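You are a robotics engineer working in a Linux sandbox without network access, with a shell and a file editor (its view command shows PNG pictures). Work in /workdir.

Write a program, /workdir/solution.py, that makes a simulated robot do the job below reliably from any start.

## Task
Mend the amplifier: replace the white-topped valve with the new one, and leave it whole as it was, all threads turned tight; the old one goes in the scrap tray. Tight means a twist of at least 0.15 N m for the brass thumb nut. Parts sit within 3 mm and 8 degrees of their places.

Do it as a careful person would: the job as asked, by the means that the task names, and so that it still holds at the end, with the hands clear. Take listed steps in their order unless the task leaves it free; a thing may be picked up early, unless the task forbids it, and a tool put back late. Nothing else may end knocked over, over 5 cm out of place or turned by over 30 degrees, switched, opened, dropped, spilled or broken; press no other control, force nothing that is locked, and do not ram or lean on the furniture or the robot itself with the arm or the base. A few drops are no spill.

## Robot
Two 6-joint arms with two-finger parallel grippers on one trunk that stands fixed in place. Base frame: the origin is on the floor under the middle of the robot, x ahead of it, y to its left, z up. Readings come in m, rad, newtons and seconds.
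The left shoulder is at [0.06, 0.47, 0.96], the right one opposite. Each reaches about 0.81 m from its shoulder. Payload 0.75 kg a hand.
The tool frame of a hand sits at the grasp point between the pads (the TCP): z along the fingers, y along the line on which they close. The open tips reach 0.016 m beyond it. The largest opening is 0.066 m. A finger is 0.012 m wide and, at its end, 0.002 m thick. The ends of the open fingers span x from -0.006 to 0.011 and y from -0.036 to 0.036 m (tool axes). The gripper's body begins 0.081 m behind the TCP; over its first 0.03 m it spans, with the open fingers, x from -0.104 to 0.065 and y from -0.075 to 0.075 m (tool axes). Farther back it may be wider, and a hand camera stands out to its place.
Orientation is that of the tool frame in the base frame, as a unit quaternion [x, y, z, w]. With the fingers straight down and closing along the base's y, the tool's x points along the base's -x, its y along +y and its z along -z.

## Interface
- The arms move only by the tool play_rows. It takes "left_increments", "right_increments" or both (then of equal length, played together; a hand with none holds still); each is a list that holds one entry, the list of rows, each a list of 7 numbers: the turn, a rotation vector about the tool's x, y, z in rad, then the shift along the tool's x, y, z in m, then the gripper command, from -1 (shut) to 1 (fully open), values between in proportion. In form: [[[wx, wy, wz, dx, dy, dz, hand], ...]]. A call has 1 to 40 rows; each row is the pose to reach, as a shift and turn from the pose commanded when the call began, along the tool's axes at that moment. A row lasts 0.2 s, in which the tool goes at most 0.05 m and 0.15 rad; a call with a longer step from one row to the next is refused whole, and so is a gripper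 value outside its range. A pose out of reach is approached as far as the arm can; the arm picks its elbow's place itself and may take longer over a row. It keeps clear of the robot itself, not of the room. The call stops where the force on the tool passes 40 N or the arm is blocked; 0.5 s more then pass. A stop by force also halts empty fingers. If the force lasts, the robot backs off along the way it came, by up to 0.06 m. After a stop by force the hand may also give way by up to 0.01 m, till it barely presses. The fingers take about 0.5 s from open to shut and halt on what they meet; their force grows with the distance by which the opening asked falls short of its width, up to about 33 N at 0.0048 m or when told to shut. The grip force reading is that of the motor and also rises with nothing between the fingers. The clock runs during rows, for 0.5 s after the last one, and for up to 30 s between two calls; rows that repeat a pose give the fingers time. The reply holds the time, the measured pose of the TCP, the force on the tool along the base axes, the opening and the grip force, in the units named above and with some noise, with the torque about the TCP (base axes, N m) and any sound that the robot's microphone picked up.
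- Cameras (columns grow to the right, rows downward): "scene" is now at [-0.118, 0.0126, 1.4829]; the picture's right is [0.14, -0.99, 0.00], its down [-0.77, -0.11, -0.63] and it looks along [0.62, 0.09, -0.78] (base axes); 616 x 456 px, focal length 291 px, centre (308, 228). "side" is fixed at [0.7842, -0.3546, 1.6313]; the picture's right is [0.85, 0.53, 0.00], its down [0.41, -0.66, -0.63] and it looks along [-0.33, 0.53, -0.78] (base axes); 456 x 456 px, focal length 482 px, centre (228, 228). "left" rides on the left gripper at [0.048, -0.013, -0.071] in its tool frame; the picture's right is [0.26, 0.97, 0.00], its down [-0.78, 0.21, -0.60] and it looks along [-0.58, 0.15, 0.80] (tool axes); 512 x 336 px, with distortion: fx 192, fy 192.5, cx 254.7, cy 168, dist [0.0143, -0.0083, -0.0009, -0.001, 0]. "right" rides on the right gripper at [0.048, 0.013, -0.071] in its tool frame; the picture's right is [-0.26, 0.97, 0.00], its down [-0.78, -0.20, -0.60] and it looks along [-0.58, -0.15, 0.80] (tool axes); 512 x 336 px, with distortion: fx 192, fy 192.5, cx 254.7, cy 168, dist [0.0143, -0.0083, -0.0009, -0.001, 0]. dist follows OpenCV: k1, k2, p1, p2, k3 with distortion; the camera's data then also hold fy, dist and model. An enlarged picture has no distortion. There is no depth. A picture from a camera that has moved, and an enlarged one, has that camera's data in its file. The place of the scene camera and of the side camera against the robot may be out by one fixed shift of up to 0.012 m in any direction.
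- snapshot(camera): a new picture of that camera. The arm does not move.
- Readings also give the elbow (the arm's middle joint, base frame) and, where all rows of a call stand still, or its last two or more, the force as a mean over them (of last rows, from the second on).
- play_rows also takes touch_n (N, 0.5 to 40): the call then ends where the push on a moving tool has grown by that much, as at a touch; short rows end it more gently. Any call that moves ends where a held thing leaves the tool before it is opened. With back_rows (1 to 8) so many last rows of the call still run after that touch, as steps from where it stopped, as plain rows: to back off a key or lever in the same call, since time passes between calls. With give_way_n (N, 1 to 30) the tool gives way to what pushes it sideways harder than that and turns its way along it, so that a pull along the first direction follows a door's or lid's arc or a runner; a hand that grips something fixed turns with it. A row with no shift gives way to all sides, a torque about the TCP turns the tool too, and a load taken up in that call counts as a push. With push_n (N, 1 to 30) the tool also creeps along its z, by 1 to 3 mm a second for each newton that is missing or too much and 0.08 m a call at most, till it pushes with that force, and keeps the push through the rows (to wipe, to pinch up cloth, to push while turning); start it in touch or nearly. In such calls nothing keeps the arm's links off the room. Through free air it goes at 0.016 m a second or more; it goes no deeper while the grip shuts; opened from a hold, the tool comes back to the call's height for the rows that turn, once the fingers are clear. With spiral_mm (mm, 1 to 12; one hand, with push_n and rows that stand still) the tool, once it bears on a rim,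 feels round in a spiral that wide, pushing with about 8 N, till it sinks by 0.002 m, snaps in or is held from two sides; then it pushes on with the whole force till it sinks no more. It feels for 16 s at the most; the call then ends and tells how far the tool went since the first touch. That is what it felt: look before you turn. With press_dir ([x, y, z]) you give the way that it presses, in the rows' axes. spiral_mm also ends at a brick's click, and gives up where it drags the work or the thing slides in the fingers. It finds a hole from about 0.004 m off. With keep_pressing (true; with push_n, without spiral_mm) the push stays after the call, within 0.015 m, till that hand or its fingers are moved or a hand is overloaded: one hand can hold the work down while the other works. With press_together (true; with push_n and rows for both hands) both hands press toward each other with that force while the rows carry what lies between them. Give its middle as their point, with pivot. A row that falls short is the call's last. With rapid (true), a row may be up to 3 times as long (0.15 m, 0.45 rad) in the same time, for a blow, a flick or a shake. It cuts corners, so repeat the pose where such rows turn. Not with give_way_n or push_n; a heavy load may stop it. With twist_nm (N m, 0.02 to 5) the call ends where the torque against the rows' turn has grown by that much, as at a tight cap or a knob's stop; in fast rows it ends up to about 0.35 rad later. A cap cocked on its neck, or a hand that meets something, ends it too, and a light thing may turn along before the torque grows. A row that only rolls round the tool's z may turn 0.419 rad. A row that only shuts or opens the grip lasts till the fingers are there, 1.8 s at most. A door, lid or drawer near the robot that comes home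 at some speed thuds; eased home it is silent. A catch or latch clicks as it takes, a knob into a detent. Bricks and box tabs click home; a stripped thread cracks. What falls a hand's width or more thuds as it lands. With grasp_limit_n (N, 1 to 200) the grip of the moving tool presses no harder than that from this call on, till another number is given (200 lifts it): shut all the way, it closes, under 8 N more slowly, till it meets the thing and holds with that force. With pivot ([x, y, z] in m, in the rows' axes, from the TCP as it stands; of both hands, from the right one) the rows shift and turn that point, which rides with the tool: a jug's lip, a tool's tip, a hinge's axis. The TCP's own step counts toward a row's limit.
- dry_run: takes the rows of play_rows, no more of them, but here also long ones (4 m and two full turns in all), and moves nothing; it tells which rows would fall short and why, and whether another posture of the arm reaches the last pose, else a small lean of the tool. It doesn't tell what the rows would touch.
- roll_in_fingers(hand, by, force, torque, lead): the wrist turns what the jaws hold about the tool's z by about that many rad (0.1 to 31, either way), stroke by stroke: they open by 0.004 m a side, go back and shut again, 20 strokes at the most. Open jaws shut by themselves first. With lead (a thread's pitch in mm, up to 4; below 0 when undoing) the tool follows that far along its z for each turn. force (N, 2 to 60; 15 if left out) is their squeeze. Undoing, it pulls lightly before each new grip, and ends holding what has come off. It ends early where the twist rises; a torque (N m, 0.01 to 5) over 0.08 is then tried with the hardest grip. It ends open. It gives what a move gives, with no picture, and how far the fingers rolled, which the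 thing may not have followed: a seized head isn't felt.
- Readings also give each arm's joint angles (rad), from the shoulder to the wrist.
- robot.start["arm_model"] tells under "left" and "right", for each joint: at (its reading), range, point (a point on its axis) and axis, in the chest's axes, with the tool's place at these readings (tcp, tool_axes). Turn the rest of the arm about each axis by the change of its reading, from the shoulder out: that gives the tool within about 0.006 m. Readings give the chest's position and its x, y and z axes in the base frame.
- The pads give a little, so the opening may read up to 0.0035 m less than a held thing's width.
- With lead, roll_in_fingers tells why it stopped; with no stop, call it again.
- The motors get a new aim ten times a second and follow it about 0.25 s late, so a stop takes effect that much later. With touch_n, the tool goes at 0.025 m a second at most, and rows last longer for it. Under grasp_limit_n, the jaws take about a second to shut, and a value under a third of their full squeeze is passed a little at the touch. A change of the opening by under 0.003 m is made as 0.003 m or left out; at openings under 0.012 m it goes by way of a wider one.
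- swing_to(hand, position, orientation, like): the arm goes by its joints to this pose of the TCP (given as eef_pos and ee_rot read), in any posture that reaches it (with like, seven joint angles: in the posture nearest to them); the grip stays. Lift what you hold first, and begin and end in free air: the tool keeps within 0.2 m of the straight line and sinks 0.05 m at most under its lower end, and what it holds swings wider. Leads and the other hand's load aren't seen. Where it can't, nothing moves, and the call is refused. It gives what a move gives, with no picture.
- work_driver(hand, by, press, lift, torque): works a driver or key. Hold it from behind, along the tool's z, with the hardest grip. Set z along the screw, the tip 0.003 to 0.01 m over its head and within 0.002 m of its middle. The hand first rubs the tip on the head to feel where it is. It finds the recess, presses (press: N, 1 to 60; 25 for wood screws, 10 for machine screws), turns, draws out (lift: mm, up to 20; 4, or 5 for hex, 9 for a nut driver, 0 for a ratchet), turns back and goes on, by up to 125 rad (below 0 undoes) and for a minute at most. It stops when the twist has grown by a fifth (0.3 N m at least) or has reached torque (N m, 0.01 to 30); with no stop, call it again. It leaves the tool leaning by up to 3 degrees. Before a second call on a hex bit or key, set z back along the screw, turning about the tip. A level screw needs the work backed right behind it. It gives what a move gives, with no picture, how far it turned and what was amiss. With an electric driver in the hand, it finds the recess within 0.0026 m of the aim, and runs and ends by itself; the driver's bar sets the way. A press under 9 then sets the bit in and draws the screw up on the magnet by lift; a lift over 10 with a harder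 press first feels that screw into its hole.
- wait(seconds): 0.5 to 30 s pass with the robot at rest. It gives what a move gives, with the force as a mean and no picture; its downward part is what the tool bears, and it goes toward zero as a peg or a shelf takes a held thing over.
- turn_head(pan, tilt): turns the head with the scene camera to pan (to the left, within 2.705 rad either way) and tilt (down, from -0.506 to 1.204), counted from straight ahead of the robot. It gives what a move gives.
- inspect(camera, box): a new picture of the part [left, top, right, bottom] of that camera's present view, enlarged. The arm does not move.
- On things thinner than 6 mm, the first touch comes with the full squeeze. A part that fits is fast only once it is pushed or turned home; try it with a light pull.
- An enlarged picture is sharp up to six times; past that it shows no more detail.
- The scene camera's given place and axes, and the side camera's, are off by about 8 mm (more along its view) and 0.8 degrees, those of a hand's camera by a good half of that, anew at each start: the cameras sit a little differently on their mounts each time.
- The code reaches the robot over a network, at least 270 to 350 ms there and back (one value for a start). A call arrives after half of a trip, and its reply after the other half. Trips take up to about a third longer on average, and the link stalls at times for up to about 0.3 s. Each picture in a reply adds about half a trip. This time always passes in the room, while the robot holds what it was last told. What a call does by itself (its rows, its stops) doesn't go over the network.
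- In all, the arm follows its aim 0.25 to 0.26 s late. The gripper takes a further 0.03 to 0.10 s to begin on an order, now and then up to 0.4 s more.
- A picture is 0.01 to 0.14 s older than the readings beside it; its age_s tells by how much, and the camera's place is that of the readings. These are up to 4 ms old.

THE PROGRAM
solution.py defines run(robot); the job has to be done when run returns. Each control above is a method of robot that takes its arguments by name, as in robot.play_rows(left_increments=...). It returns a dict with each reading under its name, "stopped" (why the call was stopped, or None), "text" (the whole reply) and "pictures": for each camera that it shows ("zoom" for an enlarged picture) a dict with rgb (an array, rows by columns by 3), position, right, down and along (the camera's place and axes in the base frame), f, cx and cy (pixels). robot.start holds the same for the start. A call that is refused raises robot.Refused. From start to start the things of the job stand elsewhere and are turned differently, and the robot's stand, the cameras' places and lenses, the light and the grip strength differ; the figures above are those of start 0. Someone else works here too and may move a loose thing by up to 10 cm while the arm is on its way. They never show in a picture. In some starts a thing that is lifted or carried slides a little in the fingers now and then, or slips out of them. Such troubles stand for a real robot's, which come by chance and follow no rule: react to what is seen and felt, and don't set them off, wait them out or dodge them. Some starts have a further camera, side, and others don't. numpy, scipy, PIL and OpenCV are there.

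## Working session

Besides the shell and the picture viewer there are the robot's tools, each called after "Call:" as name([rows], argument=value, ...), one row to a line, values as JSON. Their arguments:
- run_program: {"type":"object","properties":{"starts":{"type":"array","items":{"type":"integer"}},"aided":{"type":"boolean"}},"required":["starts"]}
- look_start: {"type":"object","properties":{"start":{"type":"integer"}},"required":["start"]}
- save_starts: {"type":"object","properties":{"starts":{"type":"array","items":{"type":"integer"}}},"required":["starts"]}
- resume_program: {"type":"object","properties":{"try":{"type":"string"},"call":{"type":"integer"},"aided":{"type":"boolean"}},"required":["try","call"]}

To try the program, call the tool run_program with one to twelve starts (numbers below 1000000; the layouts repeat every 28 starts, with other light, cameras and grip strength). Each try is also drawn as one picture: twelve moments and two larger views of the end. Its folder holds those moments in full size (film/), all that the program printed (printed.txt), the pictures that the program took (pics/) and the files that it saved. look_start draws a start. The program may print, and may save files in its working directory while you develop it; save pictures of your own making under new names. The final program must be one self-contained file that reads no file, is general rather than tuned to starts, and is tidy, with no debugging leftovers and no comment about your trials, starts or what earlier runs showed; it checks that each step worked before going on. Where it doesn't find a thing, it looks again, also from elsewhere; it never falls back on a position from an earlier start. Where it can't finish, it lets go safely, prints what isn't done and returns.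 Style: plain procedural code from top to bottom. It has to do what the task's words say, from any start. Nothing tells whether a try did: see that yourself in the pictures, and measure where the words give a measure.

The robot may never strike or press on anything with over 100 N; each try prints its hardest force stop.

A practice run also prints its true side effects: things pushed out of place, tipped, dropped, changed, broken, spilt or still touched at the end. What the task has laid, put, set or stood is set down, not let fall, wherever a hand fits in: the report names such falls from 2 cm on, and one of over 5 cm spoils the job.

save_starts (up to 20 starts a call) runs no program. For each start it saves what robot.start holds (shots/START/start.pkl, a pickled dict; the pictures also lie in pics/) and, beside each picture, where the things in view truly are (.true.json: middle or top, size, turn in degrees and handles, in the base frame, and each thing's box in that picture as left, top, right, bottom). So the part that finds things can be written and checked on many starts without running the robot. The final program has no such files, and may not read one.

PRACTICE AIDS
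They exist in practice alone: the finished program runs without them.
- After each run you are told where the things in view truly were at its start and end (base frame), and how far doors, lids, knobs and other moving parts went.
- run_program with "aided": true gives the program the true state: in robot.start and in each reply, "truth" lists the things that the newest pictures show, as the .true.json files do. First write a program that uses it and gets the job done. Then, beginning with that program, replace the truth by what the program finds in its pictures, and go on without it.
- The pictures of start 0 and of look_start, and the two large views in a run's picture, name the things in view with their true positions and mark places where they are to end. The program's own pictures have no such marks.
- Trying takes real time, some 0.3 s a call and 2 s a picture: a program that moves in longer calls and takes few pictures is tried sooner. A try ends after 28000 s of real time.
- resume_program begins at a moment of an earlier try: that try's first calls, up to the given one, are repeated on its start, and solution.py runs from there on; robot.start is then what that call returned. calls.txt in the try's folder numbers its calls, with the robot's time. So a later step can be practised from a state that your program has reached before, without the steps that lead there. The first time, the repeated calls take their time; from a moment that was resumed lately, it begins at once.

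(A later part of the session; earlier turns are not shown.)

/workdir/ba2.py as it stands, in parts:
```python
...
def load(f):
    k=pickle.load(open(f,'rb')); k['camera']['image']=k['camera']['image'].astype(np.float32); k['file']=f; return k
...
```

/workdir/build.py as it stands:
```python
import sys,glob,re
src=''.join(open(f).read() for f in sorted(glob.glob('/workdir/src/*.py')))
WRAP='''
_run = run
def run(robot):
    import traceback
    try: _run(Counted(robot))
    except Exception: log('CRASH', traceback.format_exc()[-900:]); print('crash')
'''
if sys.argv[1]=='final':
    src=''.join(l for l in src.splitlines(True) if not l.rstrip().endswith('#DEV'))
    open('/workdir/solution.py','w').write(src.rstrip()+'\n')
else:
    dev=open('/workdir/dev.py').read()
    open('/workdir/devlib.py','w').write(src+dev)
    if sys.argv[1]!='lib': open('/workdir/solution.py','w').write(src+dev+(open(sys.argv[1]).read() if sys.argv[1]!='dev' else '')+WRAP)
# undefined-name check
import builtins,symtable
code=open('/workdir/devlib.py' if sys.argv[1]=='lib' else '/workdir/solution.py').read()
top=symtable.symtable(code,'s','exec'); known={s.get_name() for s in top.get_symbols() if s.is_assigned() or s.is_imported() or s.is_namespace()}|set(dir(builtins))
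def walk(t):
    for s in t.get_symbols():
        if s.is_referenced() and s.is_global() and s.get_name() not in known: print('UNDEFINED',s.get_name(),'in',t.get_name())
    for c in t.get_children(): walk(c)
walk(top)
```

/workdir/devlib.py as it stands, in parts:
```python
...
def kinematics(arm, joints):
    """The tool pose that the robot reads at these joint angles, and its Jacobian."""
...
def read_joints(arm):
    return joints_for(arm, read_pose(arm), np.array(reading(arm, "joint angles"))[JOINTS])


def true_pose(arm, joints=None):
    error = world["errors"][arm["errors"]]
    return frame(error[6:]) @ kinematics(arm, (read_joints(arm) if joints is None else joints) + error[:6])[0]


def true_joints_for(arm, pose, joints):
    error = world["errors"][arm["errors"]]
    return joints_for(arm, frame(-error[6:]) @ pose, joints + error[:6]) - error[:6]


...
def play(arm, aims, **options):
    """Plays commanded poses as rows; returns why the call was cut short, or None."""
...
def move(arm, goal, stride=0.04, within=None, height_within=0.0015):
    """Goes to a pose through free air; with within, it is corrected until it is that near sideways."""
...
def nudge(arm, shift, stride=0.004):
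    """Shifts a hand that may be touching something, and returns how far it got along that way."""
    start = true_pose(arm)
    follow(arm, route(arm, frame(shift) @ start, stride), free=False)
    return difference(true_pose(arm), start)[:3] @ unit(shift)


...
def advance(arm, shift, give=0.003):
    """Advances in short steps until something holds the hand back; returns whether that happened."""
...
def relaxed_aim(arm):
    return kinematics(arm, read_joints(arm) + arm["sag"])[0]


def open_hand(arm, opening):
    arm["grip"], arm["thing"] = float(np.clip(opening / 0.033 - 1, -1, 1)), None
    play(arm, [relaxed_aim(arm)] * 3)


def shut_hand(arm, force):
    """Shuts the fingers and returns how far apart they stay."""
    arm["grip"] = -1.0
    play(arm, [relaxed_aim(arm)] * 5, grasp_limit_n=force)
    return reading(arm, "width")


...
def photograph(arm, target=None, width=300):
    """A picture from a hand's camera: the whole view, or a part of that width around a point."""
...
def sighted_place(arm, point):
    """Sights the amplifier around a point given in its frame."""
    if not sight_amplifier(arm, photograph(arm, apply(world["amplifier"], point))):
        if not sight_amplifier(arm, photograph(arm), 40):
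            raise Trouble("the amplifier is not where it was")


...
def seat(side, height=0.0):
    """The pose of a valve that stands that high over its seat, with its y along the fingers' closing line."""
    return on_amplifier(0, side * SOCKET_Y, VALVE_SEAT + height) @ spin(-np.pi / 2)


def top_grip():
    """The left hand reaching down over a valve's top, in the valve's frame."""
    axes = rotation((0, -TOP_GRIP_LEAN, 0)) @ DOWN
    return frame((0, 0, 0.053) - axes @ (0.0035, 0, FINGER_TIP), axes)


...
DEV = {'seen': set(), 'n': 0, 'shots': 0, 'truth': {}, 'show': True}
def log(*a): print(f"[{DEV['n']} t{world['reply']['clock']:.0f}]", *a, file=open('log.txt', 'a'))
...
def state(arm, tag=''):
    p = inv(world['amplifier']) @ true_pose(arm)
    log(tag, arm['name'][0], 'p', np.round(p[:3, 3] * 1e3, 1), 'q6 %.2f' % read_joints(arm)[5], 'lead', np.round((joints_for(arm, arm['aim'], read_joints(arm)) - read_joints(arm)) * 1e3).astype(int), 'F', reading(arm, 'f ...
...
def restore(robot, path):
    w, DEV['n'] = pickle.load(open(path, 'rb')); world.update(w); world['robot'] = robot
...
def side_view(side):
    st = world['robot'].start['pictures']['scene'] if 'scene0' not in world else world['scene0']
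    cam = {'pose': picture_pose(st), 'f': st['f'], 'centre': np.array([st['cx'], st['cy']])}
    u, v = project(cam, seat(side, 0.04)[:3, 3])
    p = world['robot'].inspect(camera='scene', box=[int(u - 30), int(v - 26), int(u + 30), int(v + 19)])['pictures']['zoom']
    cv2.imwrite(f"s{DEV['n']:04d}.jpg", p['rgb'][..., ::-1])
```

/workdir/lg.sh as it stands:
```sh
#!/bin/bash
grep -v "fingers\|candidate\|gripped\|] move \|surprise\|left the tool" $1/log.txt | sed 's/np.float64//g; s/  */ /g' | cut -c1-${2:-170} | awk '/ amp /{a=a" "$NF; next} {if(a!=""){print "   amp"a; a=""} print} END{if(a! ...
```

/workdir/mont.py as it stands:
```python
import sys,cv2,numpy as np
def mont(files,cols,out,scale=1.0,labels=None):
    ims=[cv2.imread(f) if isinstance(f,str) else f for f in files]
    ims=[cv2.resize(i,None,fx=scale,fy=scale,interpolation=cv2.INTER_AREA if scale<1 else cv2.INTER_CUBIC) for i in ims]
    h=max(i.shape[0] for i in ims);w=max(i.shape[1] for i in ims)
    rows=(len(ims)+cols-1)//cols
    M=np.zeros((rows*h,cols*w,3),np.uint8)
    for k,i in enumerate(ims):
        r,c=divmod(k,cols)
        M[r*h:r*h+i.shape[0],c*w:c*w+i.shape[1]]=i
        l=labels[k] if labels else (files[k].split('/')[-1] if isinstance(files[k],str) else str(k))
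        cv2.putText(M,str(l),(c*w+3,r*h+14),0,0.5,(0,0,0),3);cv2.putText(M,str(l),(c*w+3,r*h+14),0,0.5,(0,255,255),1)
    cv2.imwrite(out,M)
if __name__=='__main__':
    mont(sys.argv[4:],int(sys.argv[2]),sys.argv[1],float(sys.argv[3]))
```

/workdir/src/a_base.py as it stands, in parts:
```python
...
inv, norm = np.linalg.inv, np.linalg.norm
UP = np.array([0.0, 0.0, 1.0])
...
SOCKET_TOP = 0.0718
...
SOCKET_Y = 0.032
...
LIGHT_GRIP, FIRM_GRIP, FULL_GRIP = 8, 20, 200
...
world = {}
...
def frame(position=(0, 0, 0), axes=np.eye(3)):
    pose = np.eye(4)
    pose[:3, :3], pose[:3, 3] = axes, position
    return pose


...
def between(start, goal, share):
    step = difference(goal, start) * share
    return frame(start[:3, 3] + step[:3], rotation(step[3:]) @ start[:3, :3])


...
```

```bash
cd /workdir && ./lg.sh runs/028_start0 190 | grep -v CHECKPOINT | grep -v "^   amp" | tail -n +68 | head -80; cat runs/028_start0/printed.txt | head
```

```text
[348 t666] hold new valve 0.82 [ 0.2 0.6 1.3 -2.2 0. 0.4] at [14. 2.1 68.6] [-0.175 -0.039 -0.984]
[358 t680] hold new valve 0.88 [-0. -0. 0.2 0.2 0. -0.1] at [14. 1.9 68.8] [-0.176 -0.036 -0.984]
[358 t680] valve at [-1.4 1.3 22.8 0.4 0.3 -0.2] [('valve', [0.43, 0.172, 0.882], -90.0, 0), ('valve', [0.43, 0.107, 0.905], 138.0, 1)]
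[366 t691] lags -0.9 0.8 0.5 0.8 3.0 [8.7, -7.0, 11.3]
[368 t691] hold new valve 0.9 [ 0.3 -0.1 -0.4 0.3 0.8 -0.1] at [14.9 1.5 68.2] [-0.19 -0.03 -0.981]
[368 t691] valve at [-0.1 -0.5 11.9 0.3 0.1 0. ] [('valve', [0.43, 0.172, 0.882], -90.0, 0), ('valve', [0.431, 0.105, 0.894], 138.0, 1)]
[373 t696] hold new valve 0.85 [-0.1 0. 0.3 0.1 0.1 -0.2] at [14.9 1.5 68.5] [-0.192 -0.029 -0.981]
[373 t696] valve at [-0.6 -0.5 23.2 0.5 0.1 0.1] [('valve', [0.43, 0.172, 0.882], -90.0, 0), ('valve', [0.431, 0.105, 0.906], 138.0, 0)]
[386 t714] lags -0.5 0.5 0.7 -0.1 2.0 [5.9, -4.5, 11.0]
[388 t714] hold new valve 0.87 [ 0.1 -0. -0.2 0. 0.4 -0. ] at [15.4 1.4 68.3] [-0.198 -0.028 -0.98 ]
[388 t714] valve at [ 2.4 -1.2 11.4 -0.2 -0.3 -0. ] [('valve', [0.43, 0.172, 0.882], -90.0, 0), ('valve', [0.433, 0.105, 0.894], 137.0, 0)]
[394 t721] hold new valve 0.89 [-0. -0. 0.1 0.1 0. -0.2] at [15.4 1.2 68.4] [-0.199 -0.025 -0.98 ]
[394 t721] valve at [ 0.1 -0. 24.3 0.1 0.1 0.2] [('valve', [0.43, 0.172, 0.882], -90.0, 0), ('valve', [0.431, 0.106, 0.907], 137.0, 0)]
[403 t733] lags (no touch) 0.7 -0.4 0.4 0.7 0.7 0.8
[405 t733] hold new valve 0.91 [ 0.1 -0.1 -0.4 -0.1 -0. -0.3] at [15.5 1.2 68. ] [-0.199 -0.025 -0.98 ]
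[405 t733] valve at [-0.3 2.3 8.5 -0.1 0.2 0. ] [('valve', [0.43, 0.172, 0.882], -90.0, 0), ('valve', [0.431, 0.108, 0.89], 137.0, 1)]
[410 t741] lags 0.5 0.9 0.8 2.9 [0.7, -0.2, 9.1]
[412 t741] hold new valve 0.9 [-0.1 0. 0.3 0.1 0.4 -0.1] at [15.7 1.1 68.3] [-0.205 -0.023 -0.978]
[412 t741] valve at [ 0.2 2.3 0.1 -0.1 0.7 0.1] [('valve', [0.43, 0.172, 0.882], -90.0, 0), ('valve', [0.431, 0.107, 0.883], 137.0, 1)]
[415 t746] STEP put on the bar
[415 t746] chose 2.11 lean 11.0 crowding 0.0109
[420 t755] sight bar 0.99 [-1.7 1.3 -3.2 0.4 -0.2 0. ]
[424 t760] sight bar 0.98 [-0.1 -0.1 0.2 -0.1 0.1 -0. ]
[430 t768] lags (no touch) -0.2 -0.1 0.1 1.1 1.4
[431 t770] took bar 0.0367
[433 t772] hold bar 0.94 [-0.1 -1.6 -0.2 1.2 -0.1 -0.3] at [ 2.1 -0.1 10.1] [-0.197 0.017 -0.98 ]
[439 t780] hold bar 0.85 [ 0. 0.1 0.2 0.1 0.1 -0. ] at [ 2.1 0. 10.3] [-0.198 0.019 -0.98 ]
[450 t796] lags 0.3 -0.1 -0.4 -1.0 -0.7 -1.0 -0.6 -0.2 0.8 3.0 [6.0, -1.5, 16.4]
[451 t796] hold bar 0.89 [-0.1 -0. -0. -0. 0.1 0.1] at [ 2. -0. 10.3] [-0.201 0.018 -0.98 ]
[451 t796] bar [ 1.1 -0.1 -0.9 0.1 -0.1 -0.1]
[453 t800] STEP put on the right nut
[453 t800] chose 3.31 lean 19.0 crowding 0.0118
[458 t808] sight nut 0.73 [-0.8 -0.1 -4.8 -0.1 0. 0.5]
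[465 t818] sight nut 0.59 [-0.2 0.5 0.1 0. 0. 0.4]
[475 t831] lags (no touch) 0.4 0.5 -0.1 0.4 1.0
[476 t833] took nut 0.0224
[478 t835] hold nut 0.47 [ 0.8 -0.8 -0.5 0.4 0.2 -0.2] at [3.5 0.2 6.8] [-0.343 -0.003 -0.939]
[484 t843] hold nut 0.53 [ 0.1 -0. -0.1 -0.2 0.1 -0.6] at [3.5 0.2 6.7] [-0.344 -0.002 -0.939]
[492 t855] lags 1.1 1.4 3.7 [10.3, -14.3, 6.6]
[492 t855] on stud [-0.2 0.9 6.5]
[496 t866] comes along? 23.0 0.0
[540 t963] friction 0.028952416355942288
[552 t982] felt [0. 0.03 0.01 0.06 0.04 0.04 0.05 0.02 0.01 0.03 0.03 0. ] 0.0238
[569 t1009] felt [ 0. 0.04 0.01 0.01 -0.01 0.05 0.15 0.2 0.17 0.24 0.25 0.29 0.31 0.3 ] 0.0223
[571 t1012] STEP put on the left nut
[571 t1012] chose 1.62 lean 0.0 crowding 0.0081
[575 t1019] sight nut 0.73 [-0.3 2.6 0.1 0.2 -0.2 0.4]
[578 t1022] sight nut 0.7 [-0.1 -0.1 0.2 0.1 -0.1 -0.9]
[585 t1032] lags (no touch) -0.2 -0.5 -0.2 -0.0 0.1 0.6
[586 t1034] took nut 0.0224
[588 t1036] hold nut 0.71 [ 0.1 0.7 -0.2 0.1 0.2 -0.6] at [2.2 0.2 6. ] [-0.003 0.002 -1. ]
[594 t1043] hold nut 0.67 [ 0. -0. -0. -0.1 0.3 0.2] at [2.3 0.2 6. ] [-0.008 0. -1. ]
[601 t1054] lags -0.5 -0.5 1.8 [5.4, -2.0, 16.7]
[601 t1054] on stud [-0.1 1.3 5.1]
[605 t1064] comes along? 22.0 0.0
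[645 t1156] friction 0.01792230058086126
[657 t1175] felt [0. 0.01 0.01 0.09 0.01 0.05 0.06 0.04 0.07 0.04 0.04 0.06] 0.0238
[674 t1202] felt [ 0. 0.02 0.04 -0.03 0.04 0.07 0.07 0.21 0.23 0.23 0.24 0.27 0.31 0.36] 0.0233
scrap the old valve: the right hand does not see the valve that it is to take
```

```bash
cd /workdir && ls runs/028_start0/s0*.jpg; python3 mont.py v/a.png 5 0.45 runs/028_start0/s0*.jpg && python3 -c "
import cv2;print(cv2.imread('/workdir/v/a.png').shape)"
```

```text
runs/028_start0/s0359.jpg
runs/028_start0/s0369.jpg
runs/028_start0/s0374.jpg
runs/028_start0/s0389.jpg
runs/028_start0/s0395.jpg
runs/028_start0/s0406.jpg
runs/028_start0/s0413.jpg
(410, 1385, 3)
```

View /workdir/v/a.png

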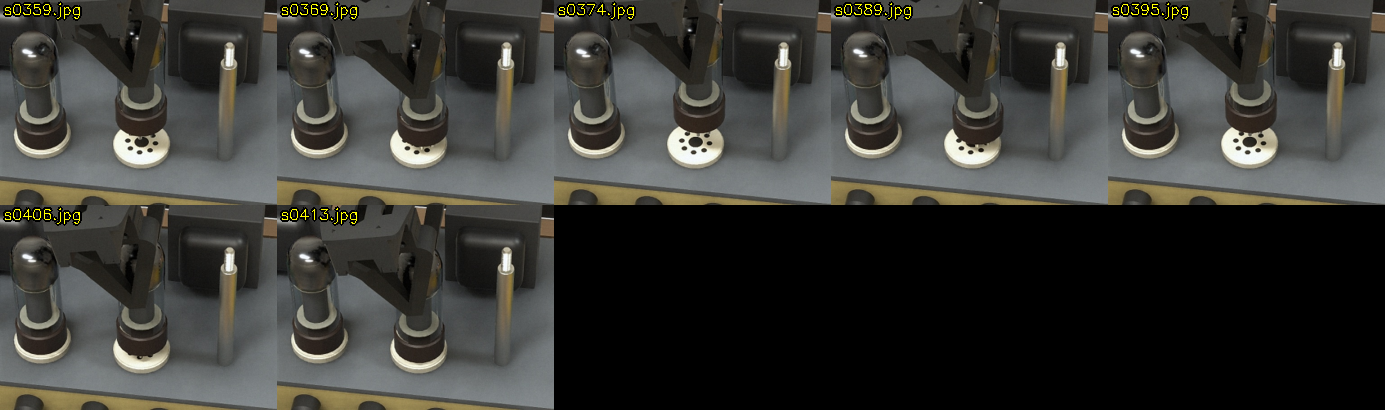

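```bash
cd /workdir && grep -r -o -h "heard:[^|\\\\]*" runs/*/log.txt runs/*/printed.txt 2>/dev/null | cut -c1-80 | sort | uniq -c; grep -r "heard" runs/*/log.txt runs/*/printed.txt | cut -c1-200 | head -30; cat e10.py
```

```text
      3 heard: pop
      2 heard: thud
runs/022_start0/log.txt:[75 t142] SAID left None :: heard: thud
runs/022_start3/log.txt:[69 t126] SAID left None :: heard: thud
runs/028_start0/log.txt:[216 t443] SAID left None :: heard: pop
runs/028_start2/log.txt:[287 t600] SAID left None :: heard: pop
runs/028_start6/log.txt:[281 t570] SAID left None :: heard: pop
def run(robot):
    set_up(robot); list_things(); world['scene0'] = robot.start['pictures']['scene']
    work(robot, STEPS[:4])
```

```bash
cd /workdir && grep CHECKPOINT runs/028_start0/log.txt && cat > e11.py <<'EOF'
def run(robot):
    restore(robot, '/workdir/runs/028_start0/cp_fit_the_new_valve.pkl')
    arm, side, valve = world['left'], world['side'], world['new valve']
    def look(tag):
        state(arm, tag); c = photograph(arm, seat(side, .03)[:3, 3]); side_view(side)
        log('   truth', [(t['name'], t.get('centre'), t.get('top'), t.get('tilt')) for t in DEV['last'] if 'valve' in t['name']], world['reply']['text'].count('heard'))
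    look('start')
    log([t for t in DEV['last'] if 'valve' in t['name']])
    sighted_place(arm, (0, side * SOCKET_Y, SOCKET_TOP))
    move(arm, seat(side, 0.012) @ top_grip(), 0.01, 0.002)
    move(arm, seat(side, 0.004) @ top_grip(), 0.01, 0.001)
    shut_hand(arm, FULL_GRIP)
    look('gripped')
    for k in range(8):
        play(arm, [frame((0, 0, -0.003)) @ arm['aim']] * 3)
        look(f'push {k}')
    play(arm, [relaxed_aim(arm)] * 3)
    open_hand(arm, 0.04)
    look('open')
    shut_hand(arm, LIGHT_GRIP)
    for k in range(5):
        play(arm, [frame((0, 0, 0.004)) @ arm['aim']] * 3)
        look(f'light pull {k}')
    play(arm, [relaxed_aim(arm)] * 3)
    open_hand(arm, 0.04)
    look('open')
EOF
python3 build.py e11.py
```

```text
[14 t22] CHECKPOINT get_ready
[72 t152] CHECKPOINT take_off_the_left_nut
[171 t369] CHECKPOINT take_off_the_right_nut
[181 t385] CHECKPOINT barheld
[191 t403] CHECKPOINT take_off_the_bar
[217 t443] CHECKPOINT pulled
[253 t504] CHECKPOINT oldright
[270 t530] CHECKPOINT scrap_the_old_valve
[293 t573] CHECKPOINT newright
[348 t666] CHECKPOINT newleft
[415 t746] CHECKPOINT fit_the_new_valve
[453 t800] CHECKPOINT put_on_the_bar
[496 t866] CHECKPOINT started-1
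[531 t949] CHECKPOINT rundown-1
[571 t1012] CHECKPOINT put_on_the_right_nut
[605 t1064] CHECKPOINT started1
[637 t1144] CHECKPOINT rundown1
[676 t1205] CHECKPOINT put_on_the_left_nut
```

Call:
resume_program(try="028_start0", call=415, aided=true)

```text
start 0: the program ran to its end; ended at 800 s after 57 calls; force stops 0; side effects: none; picture: runs/029_start0/film.png
truly, at the start (base frame, m): retainer bar middle [0.43, 0.14, 0.928], turned -90.0 degrees; valve middle [0.43, 0.172, 0.882], turned -90.0 degrees; valve middle [0.563, -0.112, 0.806], turned -53.0 degrees; brass thumb nut middle [0.43, 0.225, 0.939], turned -90.0 degrees; brass thumb nut middle [0.43, 0.055, 0.939], turned -90.0 degrees; white-topped valve middle [0.43, 0.108, 0.882], turned -90.0 degrees; scrap top [0.4, -0.07, 0.796], turned -90.0 degrees; scrap tray middle [0.4, -0.07, 0.807], turned -90.0 degrees; amplifier chassis middle [0.464, 0.14, 0.865], turned -90.0 degrees; service work board middle [0.46, 0.13, 0.793], turned -90.0 degrees
truly, at the end (base frame, m): retainer bar middle [0.49, 0.329, 0.796], turned 0.0 degrees; valve middle [0.43, 0.172, 0.882], turned -90.0 degrees; valve middle [0.43, 0.108, 0.884], turned 135.0 degrees; brass thumb nut middle [0.374, 0.344, 0.799], turned -158.0 degrees; brass thumb nut middle [0.374, 0.294, 0.799], turned -23.0 degrees; white-topped valve middle [0.397, -0.067, 0.811], turned 180.0 degrees; scrap top [0.4, -0.07, 0.796], turned -90.0 degrees; amplifier chassis middle [0.464, 0.14, 0.865], turned -90.0 degrees; service work board middle [0.46, 0.13, 0.793], turned -90.0 degrees; scrap tray middle [0.4, -0.07, 0.807], turned -90.0 degrees; cavity cover middle [0.753, 0.19, 0.932], turned -90.0 degrees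; yellow guitar plug middle [0.659, -0.125, 0.787], turned 62.0 degrees; job sheet middle [0.45, -0.365, 0.781], its own corners [[0.365, -0.332, 0.78], [0.391, -0.434, 0.781], [0.534, -0.398, 0.78], [0.509, -0.296, 0.78]], 100% lying open; lithium cell middle [0.65, -0.23, 0.819], turned -10.0 degrees; truss rod wrench middle [0.651, 0.479, 0.8], turned -8.0 degrees; mixing cup middle [0.62, -0.4, 0.808], turned -90.0 degrees
truly, parts that move: case carrying handle turns from 0 (shut) to 90 (open) degrees: 0 at the start, 0 to 0 on the way, 0 at the end
```

```bash
cd /workdir && cat runs/029_start0/log.txt | sed 's/np.float64//g; s/  */ /g' | grep -v "surprise" | cut -c1-330
```

```text
[415 t746] start l p [ 4.5 -20.3 167.6] q6 -0.97 lead [ 2 -30 -6 -10 -3 8] F [-2.2, 0.8, -7.6] T [-0.24, -0.16, 0.03] w 0.0462 0.0
[417 t746] truth [('valve', [0.43, 0.172, 0.882], None, 0), ('valve', [0.43, 0.108, 0.884], None, 0), ('white-topped valve', [0.396, -0.067, 0.811], None, 91)] 0
[417 t746] [{'name': 'valve', 'centre': [0.43, 0.172, 0.882], 'size': [0.032, 0.032, 0.094], 'yaw': -90.0, 'tilt': 0, 'foot_top_z': [0.835, 0.929]}, {'name': 'valve', 'centre': [0.43, 0.108, 0.884], 'size': [0.032, 0.032, 0.094], 'yaw': 136.0, 'tilt': 0, 'foot_top_z': [0.837, 0.931]}, {'name': 'white-topped valve', 'centre': [0.
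[418 t746] amp 0.81
[420 t752] move 1 [ 0.8 -0.2 0.2 1.3 2.3 -0.5]
[421 t753] move 0 [ 0.3 0.1 0.7 0.2 3.4 -2.7]
[422 t755] gripped l p [ -0.7 -33. 127.5] q6 -0.93 lead [ 1 1 -9 -4 3 2] F [3.6, -3.1, 0.2] T [0.12, -0.01, -0.02] w 0.027 33.4
[424 t755] truth [('valve', [0.43, 0.172, 0.882], None, 0), ('valve', [0.43, 0.108, 0.884], None, 0), ('white-topped valve', [0.396, -0.067, 0.811], None, 91)] 0
[425 t757] push 0 l p [ -0.3 -33.3 127.3] q6 -0.93 lead [ 2 5 -6 -4 0 2] F [8.7, -7.7, 5.9] T [0.37, 0.26, -0.05] w 0.027 33.1
[427 t757] truth [('valve', [0.43, 0.172, 0.882], None, 0), ('valve', [0.43, 0.108, 0.884], None, 0), ('white-topped valve', [0.396, -0.067, 0.811], None, 91)] 0
[428 t760] push 1 l p [ -0. -33.3 127.2] q6 -0.93 lead [ 3 8 -2 -6 -5 3] F [10.0, -7.1, 9.8] T [0.54, 0.39, -0.06] w 0.027 33.2
[430 t760] truth [('valve', [0.43, 0.172, 0.882], None, 0), ('valve', [0.43, 0.107, 0.883], None, 0), ('white-topped valve', [0.396, -0.067, 0.811], None, 91)] 0
[431 t763] push 2 l p [ 0.4 -33.6 127.2] q6 -0.93 lead [ 3 11 4 -5 -11 0] F [5.3, -2.7, 10.9] T [0.5, 0.48, -0.08] w 0.027 32.7
[433 t763] truth [('valve', [0.43, 0.172, 0.882], None, 0), ('valve', [0.43, 0.107, 0.883], None, 0), ('white-topped valve', [0.396, -0.067, 0.811], None, 91)] 0
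[434 t765] push 3 l p [ 0.5 -33.9 127.2] q6 -0.93 lead [ 4 16 6 -8 -14 1] F [0.8, -0.2, 11.3] T [0.59, 0.48, -0.06] w 0.027 33.2
[436 t765] truth [('valve', [0.43, 0.172, 0.882], None, 0), ('valve', [0.43, 0.107, 0.883], None, 1), ('white-topped valve', [0.396, -0.067, 0.811], None, 91)] 0
[437 t768] push 4 l p [ 0.7 -34.9 127. ] q6 -0.93 lead [ 4 20 7 -10 -14 0] F [3.3, -2.4, 15.4] T [0.57, 0.56, -0.04] w 0.027 32.9
[439 t768] truth [('valve', [0.43, 0.172, 0.882], None, 0), ('valve', [0.431, 0.107, 0.883], None, 1), ('white-topped valve', [0.397, -0.067, 0.811], None, 91)] 0
[440 t770] push 5 l p [ 0.9 -35.2 126.8] q6 -0.93 lead [ 3 23 11 -10 -19 -1] F [0.9, -0.2, 15.5] T [0.54, 0.59, -0.08] w 0.027 33.2
[442 t770] truth [('valve', [0.43, 0.172, 0.882], None, 0), ('valve', [0.431, 0.106, 0.883], None, 2), ('white-topped valve', [0.397, -0.067, 0.811], None, 91)] 0
[443 t773] push 6 l p [ 0.9 -36.5 126.3] q6 -0.93 lead [ 2 28 10 -11 -16 -3] F [3.9, -3.3, 18.4] T [0.56, 0.66, -0.08] w 0.027 33.0
[445 t773] truth [('valve', [0.43, 0.172, 0.882], None, 0), ('valve', [0.431, 0.105, 0.883], None, 4), ('white-topped valve', [0.397, -0.067, 0.811], None, 91)] 0
[446 t776] push 7 l p [ 0.9 -36.7 126.3] q6 -0.93 lead [ 1 33 13 -10 -20 -5] F [0.1, -0.1, 19.7] T [0.55, 0.65, -0.03] w 0.027 33.0
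[448 t776] truth [('valve', [0.43, 0.172, 0.882], None, 0), ('valve', [0.431, 0.105, 0.883], None, 4), ('white-topped valve', [0.397, -0.067, 0.811], None, 91)] 0
[450 t780] open l p [ 0.3 -36.8 127.9] q6 -0.93 lead [ 2 -1 -4 -3 -2 5] F [-1.3, -0.2, -1.0] T [-0.03, -0.05, -0.07] w 0.0401 0.0
[452 t780] truth [('valve', [0.43, 0.172, 0.882], None, 0), ('valve', [0.43, 0.108, 0.884], None, 0), ('white-topped valve', [0.397, -0.067, 0.811], None, 91)] 0
[454 t784] light pull 0 l p [ -0.7 -36.1 130.6] q6 -0.94 lead [ 2 -1 -9 -3 -1 4] F [-8.3, 7.2, -4.8] T [-0.16, -0.24, 0.04] w 0.0275 8.2
[456 t784] truth [('valve', [0.43, 0.172, 0.882], None, 0), ('valve', [0.43, 0.108, 0.886], None, 0), ('white-topped valve', [0.397, -0.067, 0.811], None, 91)] 0
[457 t787] light pull 1 l p [ -0.5 -36.1 132.7] q6 -0.93 lead [ 3 -5 -7 -5 -2 5] F [-7.8, 7.1, -5.4] T [-0.18, -0.25, 0.07] w 0.0275 8.1
[459 t787] truth [('valve', [0.43, 0.172, 0.882], None, 0), ('valve', [0.43, 0.108, 0.888], None, 0), ('white-topped valve', [0.397, -0.067, 0.811], None, 91)] 0
[460 t790] light pull 2 l p [ -0.5 -35.8 134.7] q6 -0.94 lead [ 3 -8 -10 -5 0 8] F [-6.6, 6.1, -6.1] T [-0.21, -0.28, 0.08] w 0.0275 7.5
[462 t790] truth [('valve', [0.43, 0.172, 0.882], None, 0), ('valve', [0.43, 0.108, 0.89], None, 0), ('white-topped valve', [0.397, -0.067, 0.811], None, 91)] 0
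[463 t792] light pull 3 l p [ -0.3 -35.9 137.1] q6 -0.93 lead [ 3 -12 -7 -4 -2 6] F [-4.1, 3.1, -6.7] T [-0.25, -0.24, 0.05] w 0.0275 7.6
[465 t792] truth [('valve', [0.43, 0.172, 0.882], None, 0), ('valve', [0.43, 0.108, 0.892], None, 0), ('white-topped valve', [0.397, -0.067, 0.811], None, 91)] 0
[466 t795] light pull 4 l p [ -1. -36.2 140.4] q6 -0.93 lead [ 2 -14 -6 -6 -5 6] F [-4.2, 3.3, -5.7] T [-0.23, -0.2, 0.03] w 0.0275 7.5
[468 t795] truth [('valve', [0.43, 0.172, 0.882], None, 0), ('valve', [0.429, 0.108, 0.896], None, 0), ('white-topped valve', [0.397, -0.067, 0.811], None, 91)] 0
[470 t799] open l p [ -0.6 -36.4 141.5] q6 -0.93 lead [ 2 1 -7 -4 1 6] F [-5.6, 4.2, -3.5] T [-0.14, -0.3, 0.06] w 0.0396 0.2
[472 t799] truth [('valve', [0.43, 0.172, 0.882], None, 0), ('valve', [0.43, 0.108, 0.884], None, 0), ('white-topped valve', [0.397, -0.067, 0.811], None, 91)] 0
```

```bash
cd /workdir && python3 build.py lib && cat > t18.py <<'EOF'
from devlib import *
import re
w,n=pickle.load(open('runs/028_start0/cp_fit_the_new_valve.pkl','rb')); world.update(w)
arm=world['left']
q=true_joints_for(arm, seat(-1,0.004)@top_grip(), read_joints(arm))
J=kinematics(arm,q)[1]
L=[];T=[]
for l in open('runs/029_start0/log.txt'):
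    m=re.search(r'lead \[(.*?)\] F \[(.*?)\] T \[(.*?)\]',l)
    if m:
        L.append([float(x) for x in m[1].split()]); T.append(-J.T@np.array([float(x) for x in (m[2]+','+m[3]).split(',')]))
L=np.array(L)/1e3;T=np.array(T)
for j in range(6):
    a=np.polyfit(L[:,j],T[:,j],1); print(j,a,np.std(T[:,j]-np.polyval(a,L[:,j])), np.ptp(T[:,j]))
print(np.c_[L*1e3,T].round(2))
EOF
python3 t18.py
```

```text
0 [170.4798  -0.4043] 0.39463886542594373 1.5819293391697302
1 [274.4893   0.5774] 1.7541296360546084 13.128393188356828
2 [408.1026   1.4452] 2.494474244581363 10.651459357641553
3 [73.4188  0.4048] 0.18553045532165938 0.9159894969209899
4 [-24.8927  -0.3466] 1.1396669444122645 4.025647989549382
5 [ 8.0965 -0.0393] 0.028836331987031633 0.18530881619796258
[[  2.   -30.    -6.   -10.    -3.     8.    -0.48  -3.77  -2.72   0.02  -0.35   0.  ]
 [  1.     1.    -9.    -4.     3.     2.     0.15   0.26   1.31   0.06   0.88   0.02]
 [  2.     5.    -6.    -4.     0.     2.     0.28   3.18   4.63  -0.17   2.    -0.01]
 [  3.     8.    -2.    -6.    -5.     3.     0.96   5.02   5.81  -0.02   2.03  -0.03]
 [  3.    11.     4.    -5.   -11.     0.     0.86   5.24   4.34  -0.04   0.73  -0.02]
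 [  4.    16.     6.    -8.   -14.     1.     0.16   5.14   3.01  -0.14  -0.32  -0.04]
 [  4.    20.     7.   -10.   -14.     0.     0.28   7.38   5.17  -0.37   0.39  -0.08]
 [  3.    23.    11.   -10.   -19.    -1.     0.17   7.27   4.3   -0.36  -0.26  -0.05]
 [  2.    28.    10.   -11.   -16.    -3.     0.12   8.92   6.34  -0.58   0.59  -0.06]
 [  1.    33.    13.   -10.   -20.    -5.    -0.03   9.36   5.39  -0.61  -0.34  -0.11]
 [  2.    -1.    -4.    -3.    -2.     5.    -0.62  -0.5   -0.49  -0.12  -0.16   0.08]
 [  2.    -1.    -9.    -3.    -1.     4.    -0.33  -2.73  -4.27   0.26  -2.     0.01]
 [  3.    -5.    -7.    -5.    -2.     5.    -0.15  -3.    -4.31   0.3   -1.9   -0.02]
 [  3.    -8.   -10.    -5.     0.     8.    -0.07  -3.25  -4.06   0.31  -1.56  -0.02]
 [  3.   -12.    -7.    -4.    -2.     6.    -0.3   -3.37  -3.18   0.14  -0.83   0.  ]
 [  2.   -14.    -6.    -6.    -5.     6.    -0.28  -2.91  -2.97   0.12  -0.9    0.01]
 [  2.     1.    -7.    -4.     1.     6.    -0.43  -1.83  -2.72   0.14  -1.15   0.  ]]
```

```bash
cd /workdir && cat > e11.py <<'EOF'
STIFF = np.array([100, 220, 220, 30, 40, 10.])
def run(robot):
    restore(robot, '/workdir/runs/028_start0/cp_fit_the_new_valve.pkl')
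    arm, side, valve = world['left'], world['side'], world['new valve']
    def look(tag):
        p = inv(world['amplifier']) @ true_pose(arm)
        state(arm, tag); c = photograph(arm, seat(side, .03)[:3, 3])
        log('   truth', [(t.get('centre'), t.get('tilt')) for t in DEV['last'] if 'valve' == t['name']][1:], 'z', np.round(p[:3, 2], 3))
    def press(n=9):
        q = read_joints(arm); J = kinematics(arm, q)[1]
        for k in range(n):
            F = 5 * (k + 1)
            aim = kinematics(arm, q + arm['sag'] + J[:3].T @ (-UP * F) / STIFF)[0]
            stop = play(arm, [aim] * 3); heard = 'heard' in world['reply']['text']
            look(f'push {F}')
            if stop or heard: break
        side_view(side)
        play(arm, [between(arm['aim'], relaxed_aim(arm), s) for s in (.3, .6, 1, 1)])
    sighted_place(arm, (0, side * SOCKET_Y, SOCKET_TOP))
    move(arm, seat(side, 0.012) @ top_grip(), 0.01, 0.002)
    move(arm, seat(side, 0.002) @ top_grip(), 0.01, 0.001)
    shut_hand(arm, FULL_GRIP)
    look('gripped')
    press()
    open_hand(arm, 0.04)
    look('open')
    side_view(side)
    shut_hand(arm, LIGHT_GRIP)
    for k in range(3):
        nudge(arm, 0.004 * UP)
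        look(f'light pull {k}')
    open_hand(arm, 0.04)
    move(arm, seat(side, 0.0) @ top_grip(), 0.01, 0.001)
    shut_hand(arm, FULL_GRIP)
    for k in range(4):
        nudge(arm, 0.003 * UP)
        look(f'pull {k}')
        if 'heard' in world['reply']['text']: break
    advance(arm, -0.012 * UP)
    open_hand(arm, 0.04)
    look('open')
    move(arm, seat(side, 0.055) @ top_grip(), 0.01, 0.002)
    open_hand(arm, 0.008)
    sighted_place(arm, (0, side * SOCKET_Y, SOCKET_TOP))
    move(arm, seat(side, 0.05) @ top_grip(), 0.01, 0.0007)
    advance(arm, -0.014 * UP)
    look('on top')
    press()
    move(arm, seat(side, 0.055) @ top_grip(), 0.01)
    look('end')
EOF
python3 build.py e11.py
```

```text
(no output)
```

Call:
resume_program(try="028_start0", call=415, aided=true)

```text
start 0: the program ran to its end; ended at 834 s after 77 calls; force stops 1, the hardest at 40 N; side effects: none; picture: runs/030_start0/film.png
truly, at the start (base frame, m): retainer bar middle [0.43, 0.14, 0.928], turned -90.0 degrees; valve middle [0.43, 0.172, 0.882], turned -90.0 degrees; valve middle [0.563, -0.112, 0.806], turned -53.0 degrees; brass thumb nut middle [0.43, 0.225, 0.939], turned -90.0 degrees; brass thumb nut middle [0.43, 0.055, 0.939], turned -90.0 degrees; white-topped valve middle [0.43, 0.108, 0.882], turned -90.0 degrees; scrap top [0.4, -0.07, 0.796], turned -90.0 degrees; scrap tray middle [0.4, -0.07, 0.807], turned -90.0 degrees; amplifier chassis middle [0.464, 0.14, 0.865], turned -90.0 degrees; service work board middle [0.46, 0.13, 0.793], turned -90.0 degrees
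truly, at the end (base frame, m): retainer bar middle [0.489, 0.33, 0.796], turned 0.0 degrees; valve middle [0.43, 0.172, 0.882], turned -90.0 degrees; valve middle [0.43, 0.108, 0.882], turned 135.0 degrees; brass thumb nut middle [0.374, 0.344, 0.799], turned -158.0 degrees; brass thumb nut middle [0.374, 0.294, 0.799], turned -23.0 degrees; white-topped valve middle [0.396, -0.067, 0.811], turned 180.0 degrees; scrap top [0.4, -0.07, 0.796], turned -90.0 degrees; amplifier chassis middle [0.464, 0.14, 0.865], turned -90.0 degrees; service work board middle [0.46, 0.13, 0.793], turned -90.0 degrees; scrap tray middle [0.4, -0.07, 0.807], turned -90.0 degrees; cavity cover middle [0.753, 0.19, 0.932], turned -90.0 degrees; job sheet middle [0.45, -0.365, 0.781], its own corners [[0.365, -0.332, 0.78], [0.391, -0.434, 0.781], [0.534, -0.398, 0.78], [0.509, -0.296, 0.78]], 100% lying open; yellow guitar plug middle [0.659, -0.125, 0.787], turned 62.0 degrees; lithium cell middle [0.65, -0.23, 0.819], turned -10.0 degrees; mixing cup middle [0.62, -0.4, 0.808], turned -90.0 degrees
```

```bash
cd /workdir && cat runs/030_start0/log.txt | sed 's/np.float64//g; s/  */ /g' | grep -v "surprise" | awk '/truth/{sub(/.*truth/,""); print p $0; p=""; next} {if(p!="")print p; p=$0} END{print p}' | cut -c1-230
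```

```text
[416 t746] amp 0.81
[418 t750] move 1 [ 0.1 -0.5 -1. 2.8 3.9 0.9]
[419 t752] move 0 [ 0.5 0.4 1.2 -5.7 -1.8 0.7]
[420 t754] gripped l p [ -0.5 -33.4 124.9] q6 -0.93 lead [ 3 0 -6 -5 2 7] F [9.0, -6.9, 2.3] T [0.28, 0.11, -0.08] w 0.027 33.0 [([0.429, 0.108, 0.884], 0)] z [ 0.001 -0.171 -0.985]
[422 t756] push 5 l p [ -0.4 -33.4 124.7] q6 -0.92 lead [ 3 10 6 -9 -1 4] F [12.4, -9.8, 9.7] T [0.22, 0.2, -0.06] w 0.027 32.6 [([0.429, 0.108, 0.883], 0)] z [ 0.001 -0.171 -0.985]
[424 t758] push 10 l p [ -0.8 -32.9 124.7] q6 -0.93 lead [ 2 28 2 -11 13 6] F [-3.1, 1.2, 7.4] T [-0.4, -0.37, 0.04] w 0.027 33.1 [([0.429, 0.108, 0.883], 1)] z [ 0.008 -0.173 -0.985]
[426 t760] push 15 l p [ -0.8 -32.5 124.5] q6 -0.92 lead [ 2 39 9 -13 14 4] F [0.8, -1.3, 11.0] T [-0.4, -0.27, 0.04] w 0.027 33.1 [([0.429, 0.109, 0.883], 1)] z [ 0.008 -0.17 -0.985]
[428 t762] push 20 l p [ -0.9 -32. 124.2] q6 -0.93 lead [ 1 51 16 -13 16 6] F [0.1, -0.8, 16.1] T [-0.47, -0.35, 0.05] w 0.027 32.8 [([0.429, 0.109, 0.883], 1)] z [ 0.009 -0.166 -0.986]
[430 t764] push 25 l p [ -1. -31.3 123.8] q6 -0.92 lead [ 1 63 22 -16 18 5] F [6.5, -6.8, 22.9] T [-0.13, -0.31, -0.01] w 0.027 33.0 [([0.429, 0.109, 0.883], 2)] z [ 0.009 -0.163 -0.987]
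[432 t766] SAID left None :: heard: snap
[432 t766] push 30 l p [ -1. -30.2 123.1] q6 -0.93 lead [ 3 73 28 -21 18 11] F [4.2, -5.1, 27.9] T [-0.05, -0.04, -0.07] w 0.027 33.2 [([0.429, 0.109, 0.882], 2)] z [ 0.006 -0.16 -0.987]
[436 t771] open l p [ -0.9 -31.7 122.9] q6 -0.93 lead [ 4 -3 0 -6 -6 8] F [0.3, -1.2, 0.1] T [0.17, 0.06, -0.02] w 0.0399 0.0 [([0.43, 0.108, 0.882], 0)] z [ 0.009 -0.163 -0.987]
[440 t775] light pull 0 l p [ -0.4 -31.4 124.6] q6 -0.93 lead [ 4 -27 -10 -4 0 8] F [-5.8, 5.1, -14.3] T [-0.25, -0.16, 0.08] w 0.0277 7.8 [([0.43, 0.108, 0.882], 0)] z [ 0.008 -0.161 -0.987]
[442 t777] light pull 1 l p [ -0.4 -31.4 125.3] q6 -0.93 lead [ 4 -26 -14 -4 7 9] F [0.4, -0.1, -13.9] T [-0.27, -0.19, 0.07] w 0.0277 8.0 [([0.43, 0.108, 0.882], 0)] z [ 0.008 -0.161 -0.987]
[444 t779] light pull 2 l p [ -0.4 -31.3 125.9] q6 -0.93 lead [ 3 -27 -13 -2 5 7] F [-4.0, 3.8, -14.9] T [-0.28, -0.11, 0.08] w 0.0277 8.2 [([0.43, 0.108, 0.882], 0)] z [ 0.008 -0.158 -0.987]
[448 t784] move 1 [-0.3 -0.2 0.3 0.1 -2.2 -0.5]
[450 t787] pull 0 l p [ -0.1 -32.5 124.2] q6 -0.93 lead [ 1 -25 -14 -6 6 7] F [-3.3, 1.7, -15.4] T [-0.43, -0.49, 0.11] w 0.027 32.5 [([0.43, 0.108, 0.882], 0)] z [-0.004 -0.175 -0.985]
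[452 t789] pull 1 l p [ -0.2 -32.5 124.3] q6 -0.93 lead [ 0 -27 -11 -2 3 4] F [-2.8, 0.4, -15.2] T [-0.41, -0.41, 0.11] w 0.027 32.9 [([0.43, 0.108, 0.882], 0)] z [-0.004 -0.172 -0.985]
[454 t791] pull 2 l p [ -0.2 -32.4 124.3] q6 -0.93 lead [ 0 -26 -13 -3 6 5] F [-1.0, -0.8, -13.8] T [-0.4, -0.36, 0.08] w 0.027 32.7 [([0.43, 0.108, 0.882], 0)] z [-0.004 -0.172 -0.985]
[456 t793] pull 3 l p [ -0.2 -32.4 124.3] q6 -0.93 lead [ 0 -26 -13 -4 5 9] F [-1.2, -0.1, -14.7] T [-0.37, -0.31, 0.09] w 0.027 32.9 [([0.43, 0.108, 0.882], 0)] z [-0.004 -0.172 -0.985]
[460 t797] lags 2.0 4.4 6.8 [0.3, -0.7, 15.5]
[461 t799] open l p [ 0.1 -32.7 121. ] q6 -0.93 lead [ 0 -6 -3 -4 -1 3] F [0.2, 0.1, -2.5] T [-0.14, -0.26, 0.01] w 0.0399 0.0 [([0.43, 0.108, 0.882], 0)] z [-0.002 -0.177 -0.984]
[464 t803] move 1 [-0. -0.2 1.2 -1. -0.7 1.7]
[466 t805] amp 0.91
[467 t806] move 0 [ 0.5 -0. -0.2 0.2 -0.4 2.3]
[473 t814] lags 1.4 2.3 2.2 2.6 2.4 4.5 [9.6, -8.0, 15.8]
[473 t814] on top l p [ -0.1 -33. 165. ] q6 -0.92 lead [ 3 20 9 -10 -12 6] F [9.6, -8.0, 15.8] T [0.36, 0.18, -0.01] w 0.0078 0.0 [([0.43, 0.108, 0.882], 0)] z [-0.001 -0.182 -0.983]
[475 t816] push 5 l p [ -0.3 -32.8 165.1] q6 -0.92 lead [ 1 7 3 -9 1 2] F [0.5, -2.4, 3.4] T [-0.09, -0.25, 0.06] w 0.0078 0.0 [([0.43, 0.108, 0.882], 0)] z [-0.001 -0.182 -0.983]
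[477 t818] push 10 l p [ -0.4 -32.6 165.1] q6 -0.92 lead [ 1 21 6 -15 7 3] F [12.2, -10.9, 13.4] T [0.17, 0.04, -0.04] w 0.0082 0.0 [([0.43, 0.108, 0.882], 0)] z [ 0. -0.184 -0.983]
[479 t820] push 15 l p [ -0.5 -32.5 165. ] q6 -0.92 lead [ 0 34 10 -18 15 2] F [13.3, -13.6, 18.9] T [0.16, 0.16, -0.06] w 0.0083 1.5 [([0.43, 0.108, 0.882], 0)] z [ 0.003 -0.184 -0.983]
[481 t822] push 20 l p [ -0.8 -32.4 164.9] q6 -0.93 lead [ 0 45 18 -24 15 7] F [3.8, -5.7, 15.8] T [-0.34, -0.39, 0.01] w 0.0088 2.9 [([0.43, 0.108, 0.882], 0)] z [ 0.001 -0.183 -0.983]
[483 t824] push 25 l p [ -1. -32.4 164.8] q6 -0.92 lead [ -3 58 24 -23 20 4] F [13.5, -15.8, 26.1] T [0.04, -0.11, -0.03] w 0.009 4.1 [([0.43, 0.108, 0.882], 0)] z [ 0.005 -0.178 -0.984]
[485 t826] push 30 l p [ -1.1 -32.2 164.7] q6 -0.93 lead [ -3 70 30 -26 24 8] F [10.7, -12.0, 29.0] T [-0.12, -0.42, 0.02] w 0.0092 3.6 [([0.43, 0.108, 0.882], 0)] z [ 0.006 -0.177 -0.984]
[487 t828] SAID left stopped in row 2 (left hand): the force on the tool passed its limit at 40 N (the readings are from after the stop); the commanded pose is now the measured one :: stops so far: 1, the hardest at 40 N | stopped
[487 t828] push 35 l p [ -1.1 -32.3 165. ] q6 -0.93 lead [0 0 0 0 0 0] F [-0.9, 2.4, -0.6] T [-0.02, 0.02, -0.03] w 0.0082 0.3 [([0.43, 0.108, 0.882], 0)] z [ 0.007 -0.176 -0.984]
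[490 t831] SAID left None :: stops so far: 1, the hardest at 40 N
[491 t833] end l p [ -0.6 -33.3 179.3] q6 -0.90 lead [ -5 -4 -14 3 5 -4] F [-8.3, 6.9, -5.9] T [-0.23, -0.19, 0.03] w 0.0078 0.0 [([0.43, 0.108, 0.882], 0)] z [ 0.004 -0.173 -0.985]
```

```bash
cd /workdir && ls runs/028_start0/f03[5-9]* runs/028_start0/f04[01]* | tr '\n' ' '; python3 mont.py v/a.png 2 0.9 runs/028_start0/f0393* runs/028_start0/f0394* runs/028_start0/f0411* runs/028_start0/f0412* && echo ok
```

```text
runs/028_start0/f0352_046.jpg runs/028_start0/f0354_047.jpg runs/028_start0/f0357_048.jpg runs/028_start0/f0358_049.jpg runs/028_start0/f0367_050.jpg runs/028_start0/f0368_051.jpg runs/028_start0/f0372_052.jpg runs/028_start0/f0373_053.jpg runs/028_start0/f0387_054.jpg runs/028_start0/f0388_055.jpg runs/028_start0/f0393_056.jpg runs/028_start0/f0394_057.jpg runs/028_start0/f0404_058.jpg runs/028_start0/f0405_059.jpg runs/028_start0/f0411_060.jpg runs/028_start0/f0412_061.jpg ok
```

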